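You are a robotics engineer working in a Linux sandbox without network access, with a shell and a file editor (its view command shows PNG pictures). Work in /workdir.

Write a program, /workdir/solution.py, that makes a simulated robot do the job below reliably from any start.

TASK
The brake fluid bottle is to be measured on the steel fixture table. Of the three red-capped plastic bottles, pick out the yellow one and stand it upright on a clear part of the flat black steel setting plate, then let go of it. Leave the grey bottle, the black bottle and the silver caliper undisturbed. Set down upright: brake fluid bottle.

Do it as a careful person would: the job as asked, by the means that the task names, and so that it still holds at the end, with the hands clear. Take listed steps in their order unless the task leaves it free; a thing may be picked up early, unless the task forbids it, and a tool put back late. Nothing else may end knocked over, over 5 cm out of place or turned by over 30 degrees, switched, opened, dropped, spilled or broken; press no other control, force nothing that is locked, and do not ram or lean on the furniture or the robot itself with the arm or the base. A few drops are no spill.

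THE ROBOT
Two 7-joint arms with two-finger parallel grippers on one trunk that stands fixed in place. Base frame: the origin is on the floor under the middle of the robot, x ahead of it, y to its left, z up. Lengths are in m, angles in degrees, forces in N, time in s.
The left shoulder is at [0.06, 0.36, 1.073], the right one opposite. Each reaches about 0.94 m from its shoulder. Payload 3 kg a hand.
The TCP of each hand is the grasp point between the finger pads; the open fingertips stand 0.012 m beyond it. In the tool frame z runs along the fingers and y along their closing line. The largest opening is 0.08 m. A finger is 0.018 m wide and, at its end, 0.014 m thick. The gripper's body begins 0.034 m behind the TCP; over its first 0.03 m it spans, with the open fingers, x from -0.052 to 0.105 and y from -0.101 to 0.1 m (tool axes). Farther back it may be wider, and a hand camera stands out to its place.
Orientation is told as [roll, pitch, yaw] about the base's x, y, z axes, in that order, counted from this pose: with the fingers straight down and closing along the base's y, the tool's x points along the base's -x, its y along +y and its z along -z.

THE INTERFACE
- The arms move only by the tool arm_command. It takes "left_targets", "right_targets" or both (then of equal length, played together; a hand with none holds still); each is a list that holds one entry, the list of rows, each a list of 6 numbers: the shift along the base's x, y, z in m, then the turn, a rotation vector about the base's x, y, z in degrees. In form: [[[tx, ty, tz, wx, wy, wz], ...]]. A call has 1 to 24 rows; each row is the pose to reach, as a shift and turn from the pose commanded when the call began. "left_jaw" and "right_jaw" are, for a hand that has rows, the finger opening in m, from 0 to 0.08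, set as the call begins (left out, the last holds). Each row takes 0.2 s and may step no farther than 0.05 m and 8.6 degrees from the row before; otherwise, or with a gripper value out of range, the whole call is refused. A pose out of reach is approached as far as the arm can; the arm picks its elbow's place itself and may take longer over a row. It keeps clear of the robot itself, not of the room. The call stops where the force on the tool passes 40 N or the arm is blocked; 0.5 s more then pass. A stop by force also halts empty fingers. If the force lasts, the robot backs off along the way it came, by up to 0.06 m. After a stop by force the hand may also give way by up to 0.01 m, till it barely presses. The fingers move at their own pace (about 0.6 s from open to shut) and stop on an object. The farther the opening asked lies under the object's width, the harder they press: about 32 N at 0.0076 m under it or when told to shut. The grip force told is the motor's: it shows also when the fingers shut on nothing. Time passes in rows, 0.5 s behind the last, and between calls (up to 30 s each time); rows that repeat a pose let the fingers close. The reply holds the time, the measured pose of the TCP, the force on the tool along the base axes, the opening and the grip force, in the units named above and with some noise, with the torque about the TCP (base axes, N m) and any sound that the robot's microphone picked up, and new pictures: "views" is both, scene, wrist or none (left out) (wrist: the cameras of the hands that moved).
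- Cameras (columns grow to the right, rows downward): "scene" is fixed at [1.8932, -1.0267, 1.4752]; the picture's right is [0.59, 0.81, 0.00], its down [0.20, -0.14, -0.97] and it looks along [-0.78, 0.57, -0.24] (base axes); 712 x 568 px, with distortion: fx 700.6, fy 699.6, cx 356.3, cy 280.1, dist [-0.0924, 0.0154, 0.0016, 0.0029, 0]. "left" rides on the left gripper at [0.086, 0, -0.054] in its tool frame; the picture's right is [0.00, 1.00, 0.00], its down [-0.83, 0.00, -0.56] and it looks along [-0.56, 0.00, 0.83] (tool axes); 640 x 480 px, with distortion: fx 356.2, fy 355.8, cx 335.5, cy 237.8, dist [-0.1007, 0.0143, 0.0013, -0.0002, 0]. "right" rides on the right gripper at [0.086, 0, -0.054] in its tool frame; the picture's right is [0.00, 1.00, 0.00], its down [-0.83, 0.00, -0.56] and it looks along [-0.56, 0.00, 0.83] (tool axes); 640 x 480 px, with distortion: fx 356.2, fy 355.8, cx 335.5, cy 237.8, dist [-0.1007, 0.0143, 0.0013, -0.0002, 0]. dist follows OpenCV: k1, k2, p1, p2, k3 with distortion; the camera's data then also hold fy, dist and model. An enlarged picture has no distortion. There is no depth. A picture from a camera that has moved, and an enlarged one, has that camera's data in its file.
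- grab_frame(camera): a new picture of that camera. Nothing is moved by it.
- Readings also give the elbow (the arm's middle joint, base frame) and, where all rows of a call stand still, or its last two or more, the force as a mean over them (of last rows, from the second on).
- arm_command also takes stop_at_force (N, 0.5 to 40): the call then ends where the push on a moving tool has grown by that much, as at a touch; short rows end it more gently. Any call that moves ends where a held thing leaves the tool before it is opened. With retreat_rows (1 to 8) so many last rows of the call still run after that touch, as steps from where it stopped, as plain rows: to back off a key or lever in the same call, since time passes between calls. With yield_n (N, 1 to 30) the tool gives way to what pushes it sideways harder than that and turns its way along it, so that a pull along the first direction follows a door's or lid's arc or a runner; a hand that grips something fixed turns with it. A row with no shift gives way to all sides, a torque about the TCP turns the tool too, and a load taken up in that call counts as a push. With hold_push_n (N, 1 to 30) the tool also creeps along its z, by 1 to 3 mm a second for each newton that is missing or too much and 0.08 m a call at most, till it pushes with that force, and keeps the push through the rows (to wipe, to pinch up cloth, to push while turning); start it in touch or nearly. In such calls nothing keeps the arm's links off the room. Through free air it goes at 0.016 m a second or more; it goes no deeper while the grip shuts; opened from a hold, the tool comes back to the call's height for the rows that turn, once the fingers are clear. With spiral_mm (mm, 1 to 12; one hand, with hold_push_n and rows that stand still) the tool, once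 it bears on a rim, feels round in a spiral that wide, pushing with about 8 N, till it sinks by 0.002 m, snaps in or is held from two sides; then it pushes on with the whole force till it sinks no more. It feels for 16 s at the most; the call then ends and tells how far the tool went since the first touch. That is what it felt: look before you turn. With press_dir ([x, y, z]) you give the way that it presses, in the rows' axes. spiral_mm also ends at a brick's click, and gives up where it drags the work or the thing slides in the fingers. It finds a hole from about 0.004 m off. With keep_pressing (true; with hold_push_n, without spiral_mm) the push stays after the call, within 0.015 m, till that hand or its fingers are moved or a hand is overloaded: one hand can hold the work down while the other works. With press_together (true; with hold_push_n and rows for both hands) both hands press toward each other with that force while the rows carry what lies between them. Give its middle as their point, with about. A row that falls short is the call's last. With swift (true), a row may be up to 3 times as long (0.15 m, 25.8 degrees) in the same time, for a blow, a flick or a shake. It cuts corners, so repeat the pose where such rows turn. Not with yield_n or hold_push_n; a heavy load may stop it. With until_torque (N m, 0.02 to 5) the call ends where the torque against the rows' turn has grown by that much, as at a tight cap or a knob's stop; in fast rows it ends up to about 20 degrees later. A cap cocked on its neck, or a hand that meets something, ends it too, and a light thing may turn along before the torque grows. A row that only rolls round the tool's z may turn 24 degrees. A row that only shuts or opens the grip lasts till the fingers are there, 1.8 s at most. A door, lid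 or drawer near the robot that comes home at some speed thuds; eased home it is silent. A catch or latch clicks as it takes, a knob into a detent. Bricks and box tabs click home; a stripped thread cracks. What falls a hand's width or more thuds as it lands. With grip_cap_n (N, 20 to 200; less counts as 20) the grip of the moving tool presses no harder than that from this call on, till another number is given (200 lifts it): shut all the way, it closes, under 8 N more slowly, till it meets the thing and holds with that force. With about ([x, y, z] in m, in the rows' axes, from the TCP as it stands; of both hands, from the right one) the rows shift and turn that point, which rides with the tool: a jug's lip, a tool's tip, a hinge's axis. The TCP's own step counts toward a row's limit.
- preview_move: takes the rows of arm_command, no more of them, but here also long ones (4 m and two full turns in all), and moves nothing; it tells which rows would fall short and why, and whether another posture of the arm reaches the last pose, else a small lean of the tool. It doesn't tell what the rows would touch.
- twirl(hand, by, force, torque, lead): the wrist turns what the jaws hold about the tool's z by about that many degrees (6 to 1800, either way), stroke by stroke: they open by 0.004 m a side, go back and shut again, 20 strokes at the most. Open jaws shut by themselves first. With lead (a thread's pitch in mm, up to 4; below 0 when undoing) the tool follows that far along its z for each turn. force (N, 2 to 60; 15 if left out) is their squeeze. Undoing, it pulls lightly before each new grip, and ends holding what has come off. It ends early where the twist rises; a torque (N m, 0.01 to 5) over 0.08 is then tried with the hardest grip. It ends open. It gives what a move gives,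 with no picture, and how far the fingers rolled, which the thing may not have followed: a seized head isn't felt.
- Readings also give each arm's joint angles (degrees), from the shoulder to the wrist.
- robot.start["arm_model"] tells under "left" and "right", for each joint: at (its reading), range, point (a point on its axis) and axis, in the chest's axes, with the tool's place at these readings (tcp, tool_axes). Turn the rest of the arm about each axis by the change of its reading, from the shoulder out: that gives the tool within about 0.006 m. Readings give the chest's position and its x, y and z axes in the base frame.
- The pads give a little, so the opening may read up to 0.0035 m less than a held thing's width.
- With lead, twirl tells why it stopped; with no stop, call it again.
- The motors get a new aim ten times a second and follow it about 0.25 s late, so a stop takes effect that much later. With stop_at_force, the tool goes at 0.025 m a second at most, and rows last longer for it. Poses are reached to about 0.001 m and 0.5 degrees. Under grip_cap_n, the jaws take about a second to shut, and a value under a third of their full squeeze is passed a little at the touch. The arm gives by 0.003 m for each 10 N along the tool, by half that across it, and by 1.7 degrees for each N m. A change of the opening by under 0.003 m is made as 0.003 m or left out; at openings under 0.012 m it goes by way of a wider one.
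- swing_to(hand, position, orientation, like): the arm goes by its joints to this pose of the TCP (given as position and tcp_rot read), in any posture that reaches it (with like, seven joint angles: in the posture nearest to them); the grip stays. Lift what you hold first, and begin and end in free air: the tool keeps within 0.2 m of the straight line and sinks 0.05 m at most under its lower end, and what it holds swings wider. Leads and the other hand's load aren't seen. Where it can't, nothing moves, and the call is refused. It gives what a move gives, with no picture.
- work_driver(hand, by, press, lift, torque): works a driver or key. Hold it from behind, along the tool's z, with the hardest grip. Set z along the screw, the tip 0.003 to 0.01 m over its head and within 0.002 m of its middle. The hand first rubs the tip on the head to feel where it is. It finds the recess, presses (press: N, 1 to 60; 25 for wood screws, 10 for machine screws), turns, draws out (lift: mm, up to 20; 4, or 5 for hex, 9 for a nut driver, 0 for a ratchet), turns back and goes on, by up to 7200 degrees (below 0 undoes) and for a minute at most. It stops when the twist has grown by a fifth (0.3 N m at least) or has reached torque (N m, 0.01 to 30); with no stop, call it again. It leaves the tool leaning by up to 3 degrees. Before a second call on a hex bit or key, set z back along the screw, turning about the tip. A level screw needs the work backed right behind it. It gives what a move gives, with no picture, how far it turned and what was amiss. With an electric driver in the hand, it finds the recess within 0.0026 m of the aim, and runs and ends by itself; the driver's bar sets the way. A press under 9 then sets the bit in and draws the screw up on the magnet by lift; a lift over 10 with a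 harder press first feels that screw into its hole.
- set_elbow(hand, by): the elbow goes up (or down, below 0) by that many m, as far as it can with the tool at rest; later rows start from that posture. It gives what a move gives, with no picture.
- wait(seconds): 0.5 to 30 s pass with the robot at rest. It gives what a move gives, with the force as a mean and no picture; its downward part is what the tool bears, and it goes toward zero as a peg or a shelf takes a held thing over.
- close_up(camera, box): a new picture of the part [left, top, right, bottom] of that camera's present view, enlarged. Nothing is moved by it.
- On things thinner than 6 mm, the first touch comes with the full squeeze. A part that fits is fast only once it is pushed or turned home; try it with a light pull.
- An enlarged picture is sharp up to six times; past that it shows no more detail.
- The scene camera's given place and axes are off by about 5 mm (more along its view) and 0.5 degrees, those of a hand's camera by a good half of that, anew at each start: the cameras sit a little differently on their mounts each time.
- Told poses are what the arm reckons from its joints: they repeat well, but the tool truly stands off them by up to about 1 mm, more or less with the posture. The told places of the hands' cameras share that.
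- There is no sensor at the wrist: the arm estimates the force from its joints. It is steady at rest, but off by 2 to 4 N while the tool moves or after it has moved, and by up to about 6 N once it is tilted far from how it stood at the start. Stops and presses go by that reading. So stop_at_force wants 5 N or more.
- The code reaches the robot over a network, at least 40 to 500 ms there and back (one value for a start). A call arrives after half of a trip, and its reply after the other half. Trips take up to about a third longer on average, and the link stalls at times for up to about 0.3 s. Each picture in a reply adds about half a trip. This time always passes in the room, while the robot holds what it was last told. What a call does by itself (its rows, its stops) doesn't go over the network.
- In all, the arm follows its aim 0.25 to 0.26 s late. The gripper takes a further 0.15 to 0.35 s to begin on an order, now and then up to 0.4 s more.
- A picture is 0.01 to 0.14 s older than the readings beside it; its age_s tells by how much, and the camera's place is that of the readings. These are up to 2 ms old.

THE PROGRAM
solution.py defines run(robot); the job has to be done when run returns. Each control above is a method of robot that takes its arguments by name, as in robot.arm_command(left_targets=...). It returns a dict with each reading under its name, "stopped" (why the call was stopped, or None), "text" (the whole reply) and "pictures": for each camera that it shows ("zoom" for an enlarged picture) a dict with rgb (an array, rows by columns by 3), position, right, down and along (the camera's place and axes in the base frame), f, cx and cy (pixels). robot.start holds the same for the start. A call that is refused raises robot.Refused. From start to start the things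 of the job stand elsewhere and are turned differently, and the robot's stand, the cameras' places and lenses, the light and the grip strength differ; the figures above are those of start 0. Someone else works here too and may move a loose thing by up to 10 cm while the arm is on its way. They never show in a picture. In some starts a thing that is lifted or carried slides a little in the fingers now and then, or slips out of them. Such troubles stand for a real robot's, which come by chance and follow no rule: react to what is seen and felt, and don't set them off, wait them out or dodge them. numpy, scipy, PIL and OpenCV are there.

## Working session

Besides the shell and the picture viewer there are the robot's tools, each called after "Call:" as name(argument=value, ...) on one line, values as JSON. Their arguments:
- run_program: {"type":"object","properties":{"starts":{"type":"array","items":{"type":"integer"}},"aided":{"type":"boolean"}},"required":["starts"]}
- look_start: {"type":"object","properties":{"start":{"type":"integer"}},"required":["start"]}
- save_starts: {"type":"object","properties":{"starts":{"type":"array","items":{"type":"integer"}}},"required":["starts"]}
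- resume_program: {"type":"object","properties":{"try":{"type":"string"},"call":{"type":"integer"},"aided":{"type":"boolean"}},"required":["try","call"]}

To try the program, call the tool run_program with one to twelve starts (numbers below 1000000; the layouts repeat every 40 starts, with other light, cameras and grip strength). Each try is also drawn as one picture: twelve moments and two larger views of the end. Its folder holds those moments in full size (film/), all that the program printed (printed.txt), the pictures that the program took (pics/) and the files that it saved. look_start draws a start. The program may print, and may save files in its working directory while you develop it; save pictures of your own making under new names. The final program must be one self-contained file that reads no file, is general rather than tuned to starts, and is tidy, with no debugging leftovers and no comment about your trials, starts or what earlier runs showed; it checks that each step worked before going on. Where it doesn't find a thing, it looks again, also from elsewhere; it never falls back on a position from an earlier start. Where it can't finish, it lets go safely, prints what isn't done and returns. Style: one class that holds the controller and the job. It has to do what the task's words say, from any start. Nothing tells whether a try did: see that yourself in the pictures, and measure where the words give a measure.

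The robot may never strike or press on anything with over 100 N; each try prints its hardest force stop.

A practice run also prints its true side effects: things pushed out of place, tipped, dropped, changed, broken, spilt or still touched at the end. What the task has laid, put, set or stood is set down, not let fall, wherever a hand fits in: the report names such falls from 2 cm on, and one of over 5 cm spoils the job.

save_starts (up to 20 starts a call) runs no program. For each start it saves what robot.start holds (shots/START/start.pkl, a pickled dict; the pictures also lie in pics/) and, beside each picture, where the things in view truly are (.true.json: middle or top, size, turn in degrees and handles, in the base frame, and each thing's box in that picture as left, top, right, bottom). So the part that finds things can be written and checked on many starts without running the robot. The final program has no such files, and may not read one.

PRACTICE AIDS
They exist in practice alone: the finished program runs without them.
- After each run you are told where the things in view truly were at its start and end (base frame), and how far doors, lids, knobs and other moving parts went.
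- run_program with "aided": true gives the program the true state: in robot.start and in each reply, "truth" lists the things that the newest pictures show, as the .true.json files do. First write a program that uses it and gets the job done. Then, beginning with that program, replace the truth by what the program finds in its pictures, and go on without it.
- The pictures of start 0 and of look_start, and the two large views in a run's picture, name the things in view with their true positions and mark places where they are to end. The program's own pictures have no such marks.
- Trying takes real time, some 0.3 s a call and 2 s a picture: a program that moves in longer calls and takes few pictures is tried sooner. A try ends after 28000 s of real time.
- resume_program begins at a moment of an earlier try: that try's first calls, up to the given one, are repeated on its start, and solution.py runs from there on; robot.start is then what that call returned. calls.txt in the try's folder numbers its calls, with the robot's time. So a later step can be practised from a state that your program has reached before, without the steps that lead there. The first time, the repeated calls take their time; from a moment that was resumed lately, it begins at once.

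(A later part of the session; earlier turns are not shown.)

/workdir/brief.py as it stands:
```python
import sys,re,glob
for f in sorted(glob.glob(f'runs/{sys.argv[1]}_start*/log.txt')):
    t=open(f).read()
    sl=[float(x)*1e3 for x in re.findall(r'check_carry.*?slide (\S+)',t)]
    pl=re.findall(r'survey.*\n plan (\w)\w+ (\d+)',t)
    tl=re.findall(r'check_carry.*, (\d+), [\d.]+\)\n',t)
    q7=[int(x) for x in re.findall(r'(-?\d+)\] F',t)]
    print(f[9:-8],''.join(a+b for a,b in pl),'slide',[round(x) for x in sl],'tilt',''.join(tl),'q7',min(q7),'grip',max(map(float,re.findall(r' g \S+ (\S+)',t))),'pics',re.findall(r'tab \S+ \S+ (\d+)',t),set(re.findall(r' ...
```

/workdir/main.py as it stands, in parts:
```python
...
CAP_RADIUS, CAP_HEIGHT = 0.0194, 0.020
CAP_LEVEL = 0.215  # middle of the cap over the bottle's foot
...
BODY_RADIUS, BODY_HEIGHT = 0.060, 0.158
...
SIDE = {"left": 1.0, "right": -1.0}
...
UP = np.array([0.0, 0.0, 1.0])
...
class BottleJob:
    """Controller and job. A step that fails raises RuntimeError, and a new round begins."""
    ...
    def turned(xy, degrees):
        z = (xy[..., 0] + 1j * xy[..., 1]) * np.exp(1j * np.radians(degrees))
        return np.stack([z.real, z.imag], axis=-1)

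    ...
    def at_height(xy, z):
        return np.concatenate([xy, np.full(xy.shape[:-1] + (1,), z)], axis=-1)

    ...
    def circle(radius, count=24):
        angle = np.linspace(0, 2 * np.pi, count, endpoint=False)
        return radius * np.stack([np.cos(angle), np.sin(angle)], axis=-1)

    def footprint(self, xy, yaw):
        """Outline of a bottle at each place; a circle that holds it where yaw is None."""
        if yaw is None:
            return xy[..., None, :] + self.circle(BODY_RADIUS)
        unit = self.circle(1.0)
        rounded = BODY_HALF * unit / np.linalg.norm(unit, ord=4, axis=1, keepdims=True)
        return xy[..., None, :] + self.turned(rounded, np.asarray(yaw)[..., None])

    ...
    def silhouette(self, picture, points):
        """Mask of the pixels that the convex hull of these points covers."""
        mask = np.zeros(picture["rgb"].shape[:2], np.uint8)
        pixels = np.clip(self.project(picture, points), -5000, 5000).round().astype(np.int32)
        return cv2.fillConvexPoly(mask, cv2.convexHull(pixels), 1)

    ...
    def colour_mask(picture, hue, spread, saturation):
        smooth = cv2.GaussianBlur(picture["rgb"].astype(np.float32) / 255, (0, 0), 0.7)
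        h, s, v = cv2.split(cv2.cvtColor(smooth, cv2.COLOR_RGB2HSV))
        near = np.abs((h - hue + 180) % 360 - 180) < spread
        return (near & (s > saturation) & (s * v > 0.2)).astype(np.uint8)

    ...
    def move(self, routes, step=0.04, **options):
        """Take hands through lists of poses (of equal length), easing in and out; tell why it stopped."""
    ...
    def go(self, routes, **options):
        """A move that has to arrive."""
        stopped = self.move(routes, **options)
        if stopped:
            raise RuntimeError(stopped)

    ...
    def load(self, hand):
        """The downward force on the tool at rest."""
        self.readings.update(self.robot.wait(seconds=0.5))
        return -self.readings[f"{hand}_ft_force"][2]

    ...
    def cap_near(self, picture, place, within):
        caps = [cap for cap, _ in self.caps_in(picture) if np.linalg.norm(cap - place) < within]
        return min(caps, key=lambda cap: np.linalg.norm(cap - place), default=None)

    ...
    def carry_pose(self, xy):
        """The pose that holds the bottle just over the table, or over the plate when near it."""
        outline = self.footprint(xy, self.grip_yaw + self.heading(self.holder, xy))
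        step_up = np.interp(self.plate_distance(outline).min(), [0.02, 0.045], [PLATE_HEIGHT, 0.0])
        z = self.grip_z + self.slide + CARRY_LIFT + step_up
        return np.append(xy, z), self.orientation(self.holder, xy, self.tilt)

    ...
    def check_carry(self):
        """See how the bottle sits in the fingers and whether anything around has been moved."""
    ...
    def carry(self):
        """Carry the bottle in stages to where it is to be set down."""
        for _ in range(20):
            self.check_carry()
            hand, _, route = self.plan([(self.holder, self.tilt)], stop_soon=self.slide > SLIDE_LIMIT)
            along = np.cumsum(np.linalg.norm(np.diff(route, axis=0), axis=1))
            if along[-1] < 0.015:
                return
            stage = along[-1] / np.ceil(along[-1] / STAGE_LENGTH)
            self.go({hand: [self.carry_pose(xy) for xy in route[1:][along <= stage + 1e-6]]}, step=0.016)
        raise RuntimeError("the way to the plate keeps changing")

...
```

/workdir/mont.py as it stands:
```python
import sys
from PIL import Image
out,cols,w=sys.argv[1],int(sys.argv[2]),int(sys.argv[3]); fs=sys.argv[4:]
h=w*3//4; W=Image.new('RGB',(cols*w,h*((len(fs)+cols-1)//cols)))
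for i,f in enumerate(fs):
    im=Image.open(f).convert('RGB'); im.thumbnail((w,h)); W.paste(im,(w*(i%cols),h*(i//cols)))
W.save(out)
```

```bash
cd /workdir && cut -c1-260 runs/006_start46/log.txt; cat runs/006_start46/calls.txt | head -60; ls runs/006_start46 runs/006_start46/pics
```

```text
   mv l 3.7 15 [0.5023, 0.2317, 1.4001] [21, -26, -2, 104, -6, 78, -75] F [0.6, 0.2, 0.6] g 0.0799 0.0  
   mv r 3.7 15 [0.5005, -0.2824, 1.4033] [16, -28, -3, 105, -7, 79, -75] F [0.6, -1.0, 2.7] g 0.0799 0.2  
   mv l 7.2 14 [0.42, 0.2597, 1.5601] [40, -43, -8, 105, -27, 67, -157] F [1.6, 0.3, -2.0] g 0.0799 0.0  
   mv r 7.2 14 [0.4203, -0.2595, 1.56] [39, -43, -8, 105, -27, 66, -158] F [3.4, -0.7, 0.8] g 0.0799 0.1  
survey cap [0.785, 0.363, 1.112] 27.0 slide 0.0 plate [0.773, -0.38, -3.861] oth [[0.705, 0.043], [0.705, -0.098]] clut 986 tab 0.898 0.486 2 ([0.778, 0.359, 1.011], -153.0, 0, 0.9)
 plan left 20.0 [0.61, 0.18] 
   mv l 14.8 16 [0.7857, 0.3624, 1.1694] [31, 23, -38, 85, 14, 58, -179] F [-0.4, 1.4, -0.3] g 0.0799 0.1  
   mv l 16.9 5 [0.7788, 0.359, 1.1457] [32, 22, -38, 90, 13, 53, -179] F [-0.8, 1.1, 0.1] g 0.0799 0.0  
   mv l 19.6 9 [0.7784, 0.3598, 1.1114] [34, 23, -39, 94, 16, 49, -181] F [1.7, 0.1, 1.6] g 0.0799 0.0  
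   mv l 22.1 5 [0.7784, 0.3595, 1.1117] [34, 23, -39, 94, 16, 49, -181] F [1.9, -0.6, 1.2] g 0.0394 21.8  
   mv l 24.8 5 [0.778, 0.3595, 1.1276] [34, 22, -39, 92, 15, 51, -180] F [1.1, 0.0, -11.2] g 0.0394 22.6  
pick cap [0.778, 0.359, 1.115] 24.0 slide 0.0 plate [0.773, -0.38, -3.861] oth [[0.705, 0.043], [0.705, -0.098]] clut 986 ([0.778, 0.359, 1.012], -153.0, 0, 0.9)
check_carry cap [0.778, 0.359, 1.13] 24.0 slide -0.0 plate [0.773, -0.38, -3.861] oth [[0.705, 0.043], [0.705, -0.098]] clut 986 ([0.777, 0.359, 1.027], -153.0, 0, 0.916)
 plan left 20.0 [0.6, 0.19] {'stop_soon': np.False_}
   mv l 29.9 10 [0.6899, 0.2799, 1.1307] [45, 4, -38, 112, -2, 45, -171] F [2.8, 1.2, -0.1] g 0.0337 21.5  
check_carry cap [0.69, 0.28, 1.12] 16.792 slide 0.013 plate [0.773, -0.38, -3.861] oth [[0.705, 0.043], [0.705, -0.098]] clut 986 ([0.73, 0.298, 1.018], -160.0, 14, 0.895)
 plan left 20.0 [0.69, 0.28] {'stop_soon': np.True_}
   wait -0.2 4.2
   mv l 34.9 11 [0.6892, 0.2797, 1.1309] [44, 4, -37, 112, -1, 46, -171] F [1.0, 0.9, -3.5] g 0.0337 22.7 stopped in row 4 (left hand): the force on the tool changed by as much as was asked; the commanded pose now lies on the row's line, as far along as th 
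   mv l 36.2 3 [0.6897, 0.2797, 1.1309] [44, 4, -37, 112, -1, 45, -171] F [1.0, 1.1, 0.2] g 0.0337 22.1  
   wait 1.3 2.0
   mv l 41.4 5 [0.6894, 0.2804, 1.1304] [44, 4, -37, 112, 0, 45, -172] F [0.1, -0.8, 0.9] g 0.0799 0.1  
   mv l 45.0 15 [0.4204, 0.2604, 1.5592] [42, -44, -9, 105, -28, 67, -156] F [1.3, 0.5, -2.0] g 0.0799 0.1  
   mv r 45.0 15 [0.4202, -0.2597, 1.5598] [39, -43, -8, 105, -27, 66, -158] F [2.3, 0.5, 2.8] g 0.0799 0.0  
survey cap [0.736, 0.313, 1.113] 18.0 slide 0.013 plate [0.773, -0.379, -3.835] oth [[0.705, 0.043], [0.706, -0.098]] clut 953 tab 0.898 0.486 12 ([0.729, 0.31, 1.012], -161.0, 0, 0.9)
 plan left 20.0 [0.61, 0.18] 
   mv l 51.9 15 [0.7364, 0.3137, 1.169] [40, 12, -39, 98, 7, 52, -176] F [0.9, 0.9, -0.9] g 0.0799 0.0  
   mv l 53.9 5 [0.7299, 0.3096, 1.1452] [41, 11, -38, 102, 6, 49, -176] F [0.5, 0.4, 1.4] g 0.0799 0.0  
   mv l 56.7 9 [0.7299, 0.3099, 1.1101] [40, 13, -38, 106, 7, 44, -176] F [1.6, -0.5, 0.8] g 0.0799 0.0  
   mv l 59.6 5 [0.7299, 0.3097, 1.1105] [40, 13, -38, 106, 7, 44, -176] F [1.6, -0.7, 0.8] g 0.0394 22.0  
   mv l 61.5 5 [0.73, 0.3098, 1.1251] [40, 12, -37, 104, 6, 46, -176] F [-0.9, 1.3, -9.7] g 0.0394 21.9  
pick cap [0.729, 0.309, 1.115] 18.0 slide 0.0 plate [0.773, -0.379, -3.835] oth [[0.705, 0.043], [0.706, -0.098]] clut 953 ([0.729, 0.31, 1.011], -161.0, 0, 0.9)
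check_carry cap [0.729, 0.31, 1.129] 18.009 slide 0.0 plate [0.773, -0.379, -3.835] oth [[0.705, 0.043], [0.706, -0.098]] clut 953 ([0.729, 0.31, 1.026], -161.0, 0, 0.914)
 plan left 20.0 [0.6, 0.19] {'stop_soon': np.False_}
   mv l 66.0 7 [0.6713, 0.2598, 1.1243] [44, 1, -35, 116, -3, 43, -170] F [1.6, 1.9, -8.3] g 0.0394 22.4  
check_carry cap [0.67, 0.26, 1.128] 12.984 slide -0.0 plate [0.773, -0.379, -3.835] oth [[0.705, 0.043], [0.706, -0.098]] clut 953 ([0.67, 0.26, 1.026], -165.0, 0, 0.914)
 plan left 20.0 [0.6, 0.19] {'stop_soon': np.False_}
   mv l 71.0 9 [0.6011, 0.1907, 1.125] [52, -10, -33, 126, -12, 43, -163] F [1.8, 1.4, -10.0] g 0.0394 22.3  
check_carry cap [0.6, 0.19, 1.129] 4.918 slide 0.0 plate [0.773, -0.379, -3.835] oth [[0.705, 0.043], [0.706, -0.098]] clut 953 ([0.6, 0.19, 1.026], -174.0, 0, 0.915)
 plan left 20.0 [0.6, 0.19] {'stop_soon': np.False_}
   wait -10.4 1.8
   mv l 77.0 11 [0.6012, 0.1906, 1.1106] [52, -9, -33, 128, -12, 41, -163] F [-0.5, -0.7, -9.3] g 0.0394 21.4 stopped in row 9 (left hand): the force on the tool changed by as much as was asked; the commanded pose now lies on the row's line, as far along as th
   mv l 78.2 3 [0.601, 0.1905, 1.1106] [52, -9, -33, 128, -12, 40, -163] F [1.2, -1.2, -1.6] g 0.0394 21.8  
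   wait 0.0 2.5
   mv l 82.3 5 [0.6011, 0.1907, 1.1106] [52, -9, -33, 128, -12, 41, -163] F [-0.6, 0.5, -0.3] g 0.0796 0.1  
   mv l 86.0 15 [0.4187, 0.2596, 1.5601] [43, -43, -9, 104, -29, 68, -156] F [2.4, 0.0, -1.4] g 0.0796 0.1  
   mv r 86.0 15 [0.4202, -0.2597, 1.5598] [39, -43, -8, 105, -27, 66, -158] F [3.0, -0.5, 2.0] g 0.0799 0.1  
survey cap [0.605, 0.193, 1.112] 3.0 slide 0.0 plate [0.772, -0.38, -4.033] oth [[0.705, 0.043], [0.705, -0.098]] clut 949 tab 0.898 0.486 24 ([0.6, 0.19, 1.011], -173.0, 0, 0.9)
 plan right 20.0 [0.75, -0.31] 
   mv r 93.6 18 [0.6059, 0.1927, 1.1685] [48, 31, -3, 67, -2, 62, -171] F [0.7, 0.0, 2.1] g 0.0799 0.0  
   mv r 95.5 5 [0.6002, 0.1904, 1.1447] [48, 29, -2, 73, -2, 58, -171] F [0.0, -0.8, 2.9] g 0.0799 0.1  
   mv r 98.3 9 [0.6001, 0.1907, 1.1114] [50, 29, -5, 78, -1, 53, -171] F [-0.3, -0.7, 1.6] g 0.0799 0.1  
   mv r 100.8 5 [0.6003, 0.1905, 1.1114] [50, 29, -5, 78, -1, 53, -171] F [0.3, -2.1, 1.9] g 0.0391 22.0  
   mv r 102.7 5 [0.5999, 0.191, 1.1264] [49, 29, -4, 76, -1, 55, -171] F [1.0, -0.5, -9.5] g 0.0391 22.0  
pick cap [0.601, 0.191, 1.114] 6.0 slide 0.0 plate [0.772, -0.38, -4.033] oth [[0.705, 0.043], [0.705, -0.098]] clut 949 ([0.6, 0.191, 1.012], -173.0, 0, 0.9)
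check_carry cap [0.6, 0.19, 1.129] 6.047 slide 0.0 plate [0.772, -0.38, -4.033] oth [[0.705, 0.043], [0.705, -0.098]] clut 949 ([0.6, 0.191, 1.026], -173.0, 0, 0.915)
 plan right 20.0 [0.75, -0.31] {'stop_soon': np.False_}
   mv r 108.0 11 [0.5507, 0.0801, 1.1268] [47, 7, -5, 107, -3, 46, -170] F [1.8, -0.2, -7.1] g 0.0391 22.7  
check_carry cap [0.55, 0.08, 1.129] 2.353 slide 0.0 plate [0.772, -0.38, -4.033] oth [[0.705, 0.043], [0.705, -0.098]] clut 949 ([0.55, 0.081, 1.027], -176.0, 1, 0.915)
 plan right 20.0 [0.75, -0.31] {'stop_soon': np.False_}
   mv r 113.2 11 [0.5505, -0.0504, 1.1273] [42, -6, -9, 124, -5, 43, -168] F [1.1, 0.5, -5.4] g 0.0391 21.8  
check_carry cap [0.55, -0.05, 1.13] -7.276 slide 0.0 plate [0.772, -0.38, -4.033] oth [[0.705, 0.043], [0.705, -0.098]] clut 949 ([0.55, -0.049, 1.027], 175.0, 1, 0.915)
 plan right 20.0 [0.75, -0.31] {'stop_soon': np.False_}
   mv r 118.6 11 [0.5593, -0.1805, 1.1263] [37, -15, -16, 133, -11, 42, -164] F [0.1, 1.6, -6.8] g 0.0391 21.9  
check_carry cap [0.558, -0.18, 1.129] -19.764 slide -0.001 plate [0.772, -0.38, -4.033] oth [[0.705, 0.043], [0.705, -0.098]] clut 949 ([0.559, -0.179, 1.026], 163.0, 1, 0.914)
 plan right 20.0 [0.75, -0.31] {'stop_soon': np.False_}
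   mv r 124.0 11 [0.6199, -0.2699, 1.1444] [32, -10, -21, 124, -9, 45, -166] F [1.0, -0.4, -5.8] g 0.0388 22.2  
check_carry cap [0.62, -0.27, 1.147] -30.398 slide 0.0 plate [0.772, -0.38, -4.033] oth [[0.705, 0.043], [0.705, -0.098]] clut 906 ([0.621, -0.269, 1.044], 153.0, 1, 0.932)
 plan right 20.0 [0.75, -0.31] {'stop_soon': np.False_}
   mv r 129.4 11 [0.7506, -0.3098, 1.1444] [26, 14, -24, 97, 4, 50, -174] F [1.6, -0.5, -6.9] g 0.0388 21.9  
check_carry cap [0.75, -0.31, 1.148] -35.383 slide -0.001 plate [0.772, -0.38, -4.033] oth [[0.705, 0.043], [0.705, -0.098]] clut 869 ([0.751, -0.309, 1.044], 148.0, 1, 0.932)
 plan right 20.0 [0.75, -0.31] {'stop_soon': np.False_}
   wait -1.6 -6.3
   mv r 135.8 19 [0.7499, -0.3096, 1.1305] [26, 14, -24, 99, 4, 48, -174] F [2.0, -0.9, -5.6] g 0.0388 21.7 stopped in row 11 (right hand): the force on the tool changed by as much as was asked; the commanded pose now lies on the row's line, as far along as  
   mv r 137.1 3 [0.7504, -0.3093, 1.1305] [26, 14, -24, 99, 4, 48, -174] F [1.6, -0.4, -0.3] g 0.0388 21.7  
   wait -0.7 0.7
   mv r 141.4 5 [0.75, -0.3098, 1.1308] [26, 14, -23, 99, 4, 48, -174] F [1.2, 0.6, 1.5] g 0.0796 0.2  
   mv l 145.2 16 [0.4195, 0.2595, 1.56] [43, -43, -9, 104, -29, 68, -156] F [0.2, -0.4, -1.3] g 0.0796 0.0  
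   mv r 145.2 16 [0.4199, -0.2601, 1.5604] [29, -42, -4, 105, -19, 64, -163] F [4.5, -1.6, 1.0] g 0.0796 0.0  
survey cap [0.756, -0.31, 1.127] 150.0 slide -0.001 plate [0.771, -0.379, -3.838] oth [[0.705, 0.043], [0.705, -0.098]] clut 878 tab 0.898 0.486 42 ([0.749, -0.309, 1.029], 149.0, 0, 0.918)
1 3.7 s arm_command
2 7.2 s arm_command
3 7.3 s grab_frame
4 7.7 s grab_frame
5 14.8 s arm_command
6 14.9 s grab_frame
7 16.9 s arm_command
8 17.0 s grab_frame
9 19.6 s arm_command
10 19.8 s grab_frame
11 22.1 s arm_command
12 22.3 s grab_frame
13 24.8 s arm_command
14 25.0 s grab_frame
15 25.2 s grab_frame
16 29.9 s arm_command
17 30.0 s grab_frame
18 30.3 s grab_frame
19 33.5 s wait
20 34.9 s arm_command
21 36.2 s arm_command
22 37.3 s wait
23 41.4 s arm_command
24 45.0 s arm_command
25 45.2 s grab_frame
26 45.5 s grab_frame
27 51.9 s arm_command
28 52.1 s grab_frame
29 53.9 s arm_command
30 54.1 s grab_frame
31 56.7 s arm_command
32 56.8 s grab_frame
33 59.6 s arm_command
34 59.8 s grab_frame
35 61.5 s arm_command
36 61.7 s grab_frame
37 61.9 s grab_frame
38 66.0 s arm_command
39 66.2 s grab_frame
40 66.4 s grab_frame
41 71.0 s arm_command
42 71.2 s grab_frame
43 71.4 s grab_frame
44 74.5 s wait
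45 77.0 s arm_command
46 78.2 s arm_command
47 79.4 s wait
48 82.3 s arm_command
49 86.0 s arm_command
50 86.1 s grab_frame
51 86.4 s grab_frame
52 93.6 s arm_command
53 93.7 s grab_frame
54 95.5 s arm_command
55 95.7 s grab_frame
56 98.3 s arm_command
57 98.4 s grab_frame
58 100.8 s arm_command
59 101.0 s grab_frame
60 102.7 s arm_command
runs/006_start46:
calls.txt
film
film.png
log.txt
looks.pkl
pics
printed.txt
solution.py

runs/006_start46/pics:
000_left.json
000_left.png
000_right.json
000_right.png
000_scene.json
000_scene.png
004_left.json
004_left.png
005_right.json
005_right.png
008_left.json
008_left.png
010_left.json
010_left.png
012_left.json
012_left.png
015_left.json
015_left.png
017_left.json
017_left.png
018_right.json
018_right.png
021_left.json
021_left.png
022_right.json
022_right.png
031_left.json
031_left.png
032_right.json
032_right.png
035_left.json
035_left.png
037_left.json
037_left.png
039_left.json
039_left.png
042_left.json
042_left.png
044_left.json
044_left.png
045_right.json
045_right.png
048_left.json
048_left.png
049_right.json
049_right.png
051_left.json
051_left.png
053_right.json
053_right.png
062_left.json
062_left.png
063_right.json
063_right.png
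066_right.json
066_right.png
068_right.json
068_right.png
070_right.json
070_right.png
073_right.json
073_right.png
075_left.json
075_left.png
076_right.json
076_right.png
079_left.json
079_left.png
080_right.json
080_right.png
082_left.json
082_left.png
083_right.json
083_right.png
086_left.json
086_left.png
087_right.json
087_right.png
090_left.json
090_left.png
091_right.json
091_right.png
093_left.json
093_left.png
094_right.json
094_right.png
103_left.json
103_left.png
104_right.json
104_right.png
```

```bash
cd /workdir && python mont.py m.png 2 640 runs/006_start46/pics/017_left.png runs/006_start46/pics/018_right.png runs/006_start46/pics/021_left.png runs/006_start46/pics/022_right.png
```

```text
(no output)
```

View /workdir/m.png

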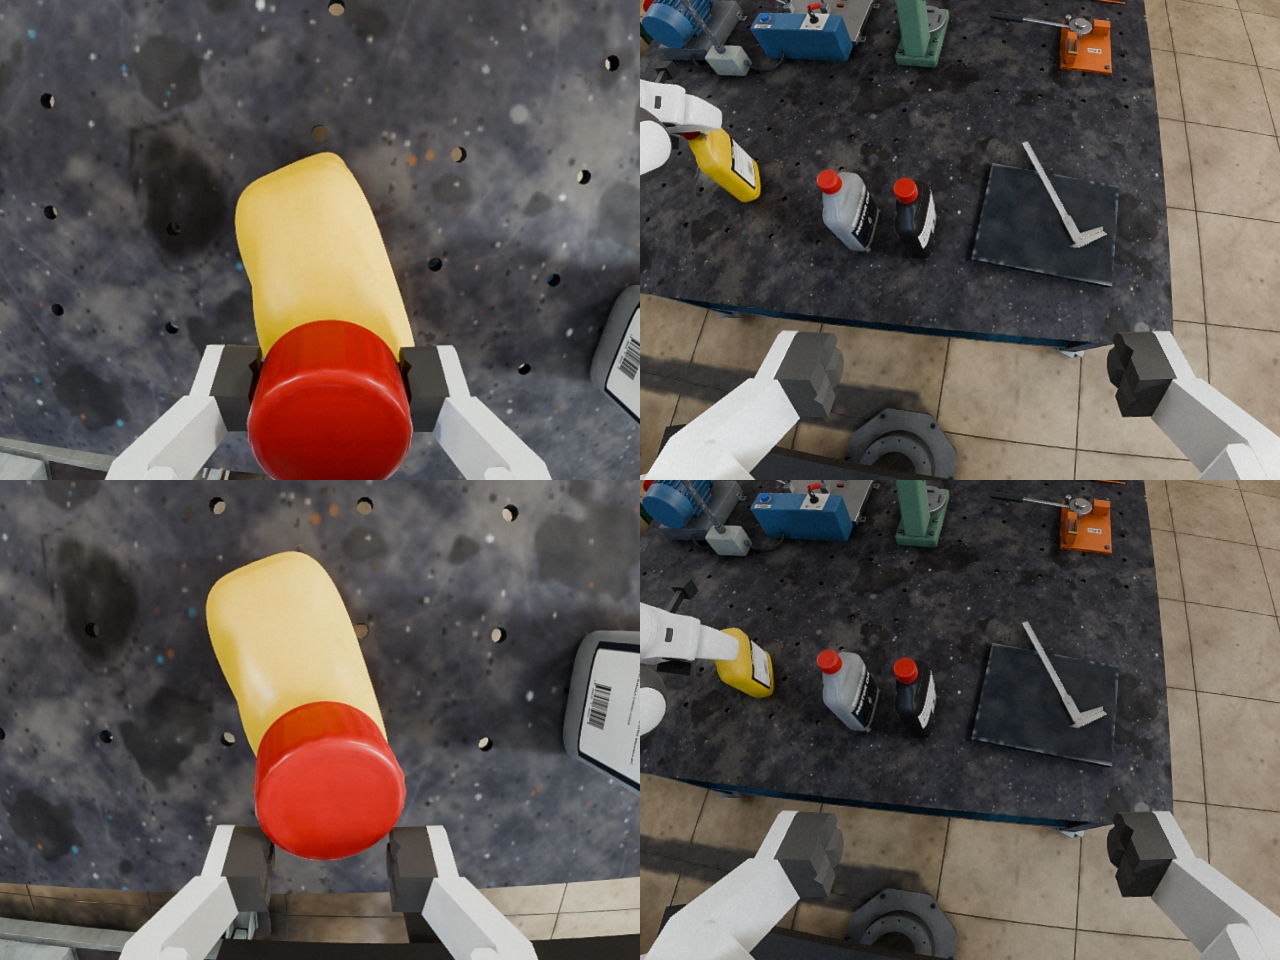

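```bash
cd /workdir && python brief.py 006; cp main.py main_v6.py
python - <<'E'
s=open('main.py').read()
s=s.replace("""            self.go({hand: [self.carry_pose(xy) for xy in route[1:][along <= stage + 1e-6]]}, step=0.016)
""","""            poses = [self.carry_pose(xy) for xy in route[1:][along <= stage + 1e-6]]
            self.move({hand: poses}, step=0.01, stop_at_force=6)
""").replace("for _ in range(20):\n            self.check_carry()","for _ in range(40):\n            self.check_carry()")
open('main.py','w').write(s)
E
cat main.py devtail.py > solution.py
```

```text
start45 r20 slide [0, 0, 0, 1, 1] tilt 00000 q7 -171 grip 26.6 pics ['2', '18'] 
start46 l20l20r20 slide [0, 13, 0, 0, 0, 0, 0, 0, -1, 0, -1] tilt 014000011111 q7 -181 grip 22.7 pics ['2', '12', '24', '42'] 
start47 r45 slide [0, -1, 0, 0, 0] tilt 00110 q7 -168 grip 44.8 pics ['2', '18'] 
start48 l32r20 slide [0, 0, 0, 0, 0, 0, 0, 1, 0, 0, 0] tilt 00000010000 q7 -173 grip 42.4 pics ['2', '18', '36'] 
start49 r32 slide [0, 1, 0, 1, 1, 1, 1] tilt 0111112 q7 -175 grip 41.7 pics ['2', '22'] 
start50 l45 slide [0, 0, 0, 0, 0, 0, 0] tilt 0000001 q7 -172 grip 34.4 pics ['2', '22'] 
start51 l45 slide [0, 0, 0, 0, 0, 0] tilt 000000 q7 -166 grip 24.3 pics ['2', '20'] 
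start52 l20 slide [0, 1, 1, 1, 0, 0, 0] tilt 0001111 q7 -176 grip 39.7 pics ['2', '22'] 
start53 r45 slide [0, 0, 1, 0, 0, 0] tilt 000110 q7 -167 grip 37.4 pics ['2', '20'] 
start54 l20r32 slide [0, -1, 0, 1, 0, 0, 0, -1, -1] tilt 011100011 q7 -181 grip 33.7 pics ['2', '20', '32'] 
start55 l45 slide [0, 0, 1, 0, 0, 0, 0, 0] tilt 01111111 q7 -171 grip 22.5 pics ['2', '24'] 
start58 r20 slide [0, 0, 0, 0, 0, -1] tilt 000000 q7 -180 grip 28.7 pics ['2', '20'] 
```

Call:
run_program(starts=[46], aided=true)

```text
start 46: the program ran to its end; ended at 203 s after 110 calls; force stops 0; side effects: none; picture: runs/007_start46/film.png
truly, at the start (base frame, m): brake fluid bottle middle [0.778, 0.359, 1.011], turned -153.0 degrees; steel setting plate middle [0.767, -0.381, 0.909], turned -4.0 degrees; lid middle [0.7, 0.041, 1.115], turned 0.0 degrees; lid middle [0.7, -0.099, 1.115], turned 0.0 degrees; lid middle [0.778, 0.359, 1.115], turned -153.0 degrees; motor oil bottle middle [0.7, 0.041, 1.011], turned 0.0 degrees; motor oil bottle middle [0.7, -0.099, 1.011], turned 0.0 degrees; caliper slide middle [0.751, -0.447, 0.923], slid to 0.0 (shut 0.0, open 0.14); vernier caliper middle [0.853, -0.4, 0.92], turned 29.0 degrees
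truly, at the end (base frame, m): brake fluid bottle middle [0.76, -0.31, 1.029], turned 154.0 degrees; steel setting plate middle [0.767, -0.381, 0.909], turned -4.0 degrees
truly, parts that move: caliper slide slides from 0 (shut) to 140 (open) mm: 0 at the start, 0 to 0 on the way, 0 at the end
Done: the brake fluid bottle stands upright on a clear part of the plate.
```

```bash
cd /workdir && sed -e 's/plate \[.*clut//' runs/007_start46/log.txt | cut -c1-200 | head -70
```

```text
   mv l 3.6 15 [0.5025, 0.2311, 1.4009] [21, -26, -2, 103, -6, 79, -75] F [0.7, 0.3, 0.2] g 0.0799 0.0  
   mv r 3.6 15 [0.5, -0.2826, 1.4033] [17, -28, -3, 105, -7, 79, -75] F [1.1, -2.0, 3.0] g 0.0799 0.2  
   mv l 7.1 14 [0.4203, 0.2597, 1.5596] [40, -43, -8, 104, -28, 67, -157] F [0.3, 0.9, -1.3] g 0.0799 0.0  
   mv r 7.1 14 [0.4199, -0.2605, 1.5601] [39, -43, -8, 105, -27, 67, -158] F [2.8, 0.5, 1.2] g 0.0799 0.1  
survey cap [0.786, 0.362, 1.113] 27.0 slide 0.0  995 tab 0.899 0.486 2 ([0.778, 0.359, 1.011], -153.0, 0, 0.9)
 plan left 20.0 [0.61, 0.18] 
   mv l 14.8 16 [0.7856, 0.3626, 1.17] [31, 23, -38, 84, 14, 58, -180] F [-0.3, 1.7, 0.4] g 0.0799 0.1  
   mv l 16.9 5 [0.7783, 0.3587, 1.1454] [32, 21, -38, 90, 13, 53, -179] F [-0.5, 1.0, 0.1] g 0.0799 0.0  
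   mv l 19.6 9 [0.7782, 0.3597, 1.1112] [34, 23, -39, 94, 16, 49, -180] F [0.9, 1.1, 2.5] g 0.0799 0.0  
   mv l 22.1 5 [0.7782, 0.3594, 1.1107] [34, 23, -39, 94, 16, 49, -181] F [1.1, 0.0, 1.7] g 0.0394 21.9  
   mv l 24.1 5 [0.7783, 0.3593, 1.1258] [33, 22, -39, 92, 15, 51, -180] F [0.1, 0.4, -11.6] g 0.0394 22.2  
pick cap [0.778, 0.359, 1.114] 24.0 slide 0.0  995 ([0.778, 0.359, 1.012], -153.0, 0, 0.9)
check_carry cap [0.778, 0.359, 1.129] 23.992 slide -0.0  995 ([0.778, 0.359, 1.027], -152.0, 0, 0.915)
 plan left 20.0 [0.61, 0.18] {'stop_soon': np.False_}
   mv l 29.9 14 [0.7388, 0.3188, 1.1274] [39, 14, -38, 102, 8, 47, -176] F [0.5, -0.7, -0.8] g 0.0415 0.1 stopped in row 8 (left hand): the force on the tool changed by as much as was asked; the comma
check_carry cap [0.739, 0.319, 1.114] 20.574 slide 0.016  995 ([0.738, 0.319, 1.012], -154.0, 0, 0.9)
 plan left 20.0 [0.739, 0.319] {'stop_soon': np.True_}
   wait 0.3 3.3
   mv l 35.1 12 [0.7387, 0.3197, 1.1269] [39, 14, -38, 102, 8, 47, -177] F [0.5, 1.1, -0.2] g 0.0388 21.8 stopped in row 4 (left hand): the force on the tool changed by as much as was asked; the comma
   mv l 36.3 3 [0.7389, 0.3193, 1.1269] [39, 14, -38, 102, 8, 47, -177] F [0.0, 1.2, 5.3] g 0.0388 21.8  
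   wait 5.3 2.5
   mv l 40.0 5 [0.7387, 0.3193, 1.1268] [39, 14, -38, 102, 8, 47, -177] F [-0.5, 0.3, -0.3] g 0.0796 0.1  
   mv l 43.9 16 [0.4197, 0.2595, 1.5597] [42, -43, -9, 104, -29, 68, -157] F [1.6, 0.4, -2.3] g 0.0796 0.2  
   mv r 43.9 16 [0.4204, -0.2598, 1.5596] [39, -43, -8, 105, -27, 67, -158] F [0.8, -1.1, 3.1] g 0.0799 0.1  
survey cap [0.744, 0.323, 1.113] 27.0 slide 0.016  945 tab 0.897 0.486 12 ([0.738, 0.319, 1.011], -155.0, 0, 0.9)
 plan left 20.0 [0.61, 0.18] 
   mv l 50.9 15 [0.7451, 0.322, 1.1703] [38, 14, -39, 95, 8, 54, -177] F [-1.2, -1.6, 1.6] g 0.0796 0.1  
   mv l 52.8 5 [0.738, 0.3188, 1.1446] [39, 13, -38, 100, 7, 50, -176] F [1.4, 1.4, 1.5] g 0.0796 0.1  
   mv l 55.5 9 [0.7381, 0.3191, 1.1113] [38, 14, -37, 103, 8, 46, -177] F [0.7, 0.2, 1.6] g 0.0796 0.1  
   mv l 58.1 5 [0.7383, 0.319, 1.1114] [38, 14, -37, 103, 8, 46, -177] F [0.6, 0.5, 1.9] g 0.0391 21.6  
   mv l 60.2 5 [0.7378, 0.319, 1.1264] [38, 14, -37, 102, 7, 48, -176] F [2.2, 1.3, -9.8] g 0.0391 22.3  
pick cap [0.738, 0.319, 1.114] 24.0 slide 0.0  945 ([0.738, 0.319, 1.012], -155.0, 0, 0.9)
check_carry cap [0.738, 0.319, 1.129] 23.997 slide -0.0  945 ([0.738, 0.319, 1.027], -154.0, 0, 0.915)
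 plan left 20.0 [0.61, 0.18] {'stop_soon': np.False_}
   mv l 65.5 11 [0.708, 0.2873, 1.1286] [41, 7, -36, 109, 2, 45, -173] F [0.9, -0.1, 1.0] g 0.0452 0.2 stopped in row 7 (left hand): the force on the tool changed by as much as was asked; the commande
check_carry cap [0.708, 0.287, 1.115] 21.057 slide 0.016  945 ([0.71, 0.29, 1.012], -154.0, 1, 0.9)
 plan left 20.0 [0.708, 0.287] {'stop_soon': np.True_}
   wait 3.8 1.9
   mv l 70.6 12 [0.7075, 0.2878, 1.1288] [41, 7, -36, 109, 2, 46, -174] F [1.6, 1.6, 1.5] g 0.0384 22.2 stopped in row 4 (left hand): the force on the tool changed by as much as was asked; the command
   mv l 71.9 3 [0.708, 0.2876, 1.1288] [41, 8, -36, 108, 2, 46, -174] F [0.9, 2.8, 4.9] g 0.0384 21.8  
   wait 4.4 -0.3
   mv l 75.5 5 [0.708, 0.2875, 1.1286] [41, 8, -35, 108, 2, 46, -174] F [0.9, 0.7, -1.3] g 0.0799 0.0  
   mv l 79.4 16 [0.4203, 0.2598, 1.5595] [41, -43, -8, 104, -28, 67, -157] F [2.0, -1.2, -2.1] g 0.0799 0.0  
   mv r 79.4 16 [0.4204, -0.2598, 1.5596] [39, -43, -8, 105, -27, 67, -158] F [2.1, -1.0, 2.3] g 0.0799 0.1  
survey cap [0.716, 0.295, 1.114] 27.0 slide 0.016  956 tab 0.898 0.486 22 ([0.71, 0.292, 1.012], -154.0, 0, 0.9)
 plan left 20.0 [0.61, 0.18] 
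   mv l 86.3 15 [0.7161, 0.2938, 1.1707] [41, 8, -36, 102, 2, 53, -173] F [-0.1, -1.2, 0.2] g 0.0799 0.1  
   mv l 88.2 5 [0.7105, 0.2917, 1.1449] [41, 7, -36, 106, 2, 49, -173] F [2.0, 0.7, 1.2] g 0.0799 0.0  
   mv l 91.0 9 [0.7104, 0.2914, 1.1105] [40, 9, -35, 109, 3, 44, -173] F [1.5, 0.9, 2.4] g 0.0799 0.1  
   mv l 93.5 5 [0.7105, 0.2916, 1.1107] [40, 9, -35, 109, 3, 44, -174] F [2.0, 2.3, 0.8] g 0.0388 22.1  
   mv l 95.6 5 [0.7105, 0.2918, 1.1261] [40, 8, -35, 108, 2, 46, -173] F [2.0, -0.2, -10.4] g 0.0388 21.9  
pick cap [0.71, 0.292, 1.114] 24.0 slide 0.0  956 ([0.71, 0.292, 1.012], -154.0, 0, 0.9)
check_carry cap [0.71, 0.292, 1.13] 24.017 slide -0.0  956 ([0.709, 0.291, 1.027], -153.0, 0, 0.916)
 plan left 20.0 [0.61, 0.18] {'stop_soon': np.False_}
   mv l 101.9 10 [0.6604, 0.2387, 1.1257] [44, 0, -31, 117, -5, 44, -168] F [2.1, 2.3, -10.4] g 0.0388 22.2  
check_carry cap [0.66, 0.24, 1.129] 18.58 slide 0.0  956 ([0.66, 0.24, 1.027], -158.0, 0, 0.915)
 plan left 20.0 [0.61, 0.18] {'stop_soon': np.False_}
   mv l 108.3 10 [0.6109, 0.1794, 1.1265] [46, -7, -27, 123, -9, 44, -165] F [0.6, 2.8, -9.8] g 0.0388 21.7  
check_carry cap [0.61, 0.18, 1.129] 11.85 slide 0.001  956 ([0.61, 0.18, 1.027], -165.0, 0, 0.916)
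 plan left 20.0 [0.61, 0.18] {'stop_soon': np.False_}
   wait -9.9 2.7
   mv l 114.7 11 [0.6107, 0.1794, 1.111] [46, -6, -27, 124, -8, 42, -166] F [1.4, 1.8, -10.2] g 0.0388 22.2 stopped in row 11 (left hand): the force on the tool changed by as much as was asked; the co
   mv l 116.0 3 [0.6107, 0.1794, 1.111] [46, -6, -27, 125, -9, 42, -166] F [1.6, 1.3, -2.2] g 0.0388 21.7  
   wait -1.2 1.2
   mv l 120.2 5 [0.611, 0.1794, 1.1106] [46, -6, -27, 125, -8, 42, -166] F [-1.1, 0.3, -0.1] g 0.0796 0.0  
   mv l 123.9 15 [0.419, 0.2598, 1.5603] [39, -43, -8, 105, -26, 66, -158] F [0.7, 0.6, -2.2] g 0.0796 0.0  
   mv r 123.9 15 [0.4204, -0.2598, 1.5597] [39, -43, -8, 105, -27, 67, -158] F [2.4, -0.4, 3.0] g 0.0799 0.1  
survey cap [0.615, 0.183, 1.112] 12.0 slide 0.001  951 tab 0.897 0.486 34 ([0.61, 0.18, 1.012], -164.0, 0, 0.9)
 plan right 20.0 [0.76, -0.31] 
   mv r 131.5 18 [0.6152, 0.1826, 1.1697] [47, 31, -4, 67, -1, 63, -171] F [1.1, -0.9, 1.9] g 0.0799 0.1  
```

```bash
cd /workdir && cat > t5.py <<'E'
import pickle,glob,numpy as np,cv2
from main import *
J=BottleJob.__new__(BottleJob)
def sil(p,cap,yaw,foot):
    o=J.footprint(cap[:2],yaw); z=cap[2]-CAP_LEVEL; off=foot-cap[:2]
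    return J.silhouette(p,np.vstack([J.at_height(o+off,z),J.at_height(o+off*(1-BODY_HEIGHT/CAP_LEVEL),z+BODY_HEIGHT),J.at_height(cap[:2]+J.circle(CAP_RADIUS),cap[2]-CAP_HEIGHT/2)]))
def sil2(p,cap,yaw,foot):
    o=J.footprint(np.zeros(2),yaw); off=foot-cap[:2]
    pts=np.vstack([J.at_height(o,-CAP_LEVEL),J.at_height(o,BODY_HEIGHT-CAP_LEVEL),J.at_height(J.circle(CAP_RADIUS),-CAP_HEIGHT/2)])
    R=Rotation.from_rotvec(np.cross(np.append(off,0),UP)/CAP_LEVEL)
    return J.silhouette(p,cap+R.apply(pts))
band=np.ones((7,7),np.uint8)
def score(p,y,shape):
    inner, outer = shape - cv2.erode(shape, band), cv2.dilate(shape, band) - shape
    return cv2.mean(y, inner)[0] - cv2.mean(y, outer)[0]
for f in sorted(glob.glob('runs/00[67]_*/looks.pkl')):
    L=pickle.load(open(f,'rb')); out=[]
    for i in range(len(L)-1):
        if L[i][0]=='left' and L[i+1][0]=='right' and L[i][2]['t']==L[i+1][2]['t']:
            R=L[i][2]; h=[h for h in SIDE if R[h+'_finger_gap']<0.06]
            if not h: continue
            h=h[0]; ps={'left':L[i][1],'right':L[i+1][1]}
            cap=J.cap_near(ps[h],np.array(R[h+'_position']),0.035)
            tr=L[i][3]
            ys={k:J.colour_mask(p,50,18,0.3) for k,p in ps.items()}
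            res=[]
            for ang in (0,45,90,135):
                d=J.turned(np.array([1.,0]),ang); ds=np.arange(-0.1,0.101,0.01)
                s=[sum(score(ps[k],ys[k],sil2(ps[k],cap,tr[1],cap[:2]+d*x)) for k in ps) for x in ds]
                res.append(int(round(ds[np.argmax(s)]*100)))
            out.append((tr[2],res))
    print(f[5:-10],' '.join(f'{t}:{max(map(abs,r))}' if t<3 else f'{t}:{r}' for t,r in out))
E
python t5.py
```

```text
006_start45 0:0 0:0 0:1 0:1 0:1
006_start46 0:0 14:[3, 5, -5, -3] 0:0 0:1 0:1 0:0 1:1 1:1 1:1 1:1 0:1
006_start47 0:0 0:0 1:1 1:1 0:1
006_start48 0:1 0:1 0:0 0:0 0:1 0:0 1:0 0:0 0:0 0:0 0:0
006_start49 0:0 1:1 1:0 1:1 1:2 1:2 2:2
006_start50 0:1 0:1 0:1 0:1 0:1 0:1 1:1
006_start51 0:1 0:1 0:1 0:1 0:1 0:1
006_start52 0:1 0:1 0:1 1:0 1:0 1:0 1:2
006_start53 0:0 0:0 0:0 1:0 1:0 0:0
006_start54 0:0 1:1 1:1 1:0 0:0 0:1 0:1 1:1 1:1
006_start55 0:1 1:0 1:0 1:0 1:0 1:0 1:0 1:0
006_start58 0:0 0:0 0:0 0:0 0:1 0:1
007_start46 0:0 0:0 0:0 0:0 0:0 0:1 0:1 0:0 0:1 0:1 0:1 0:1 0:1 0:1
```

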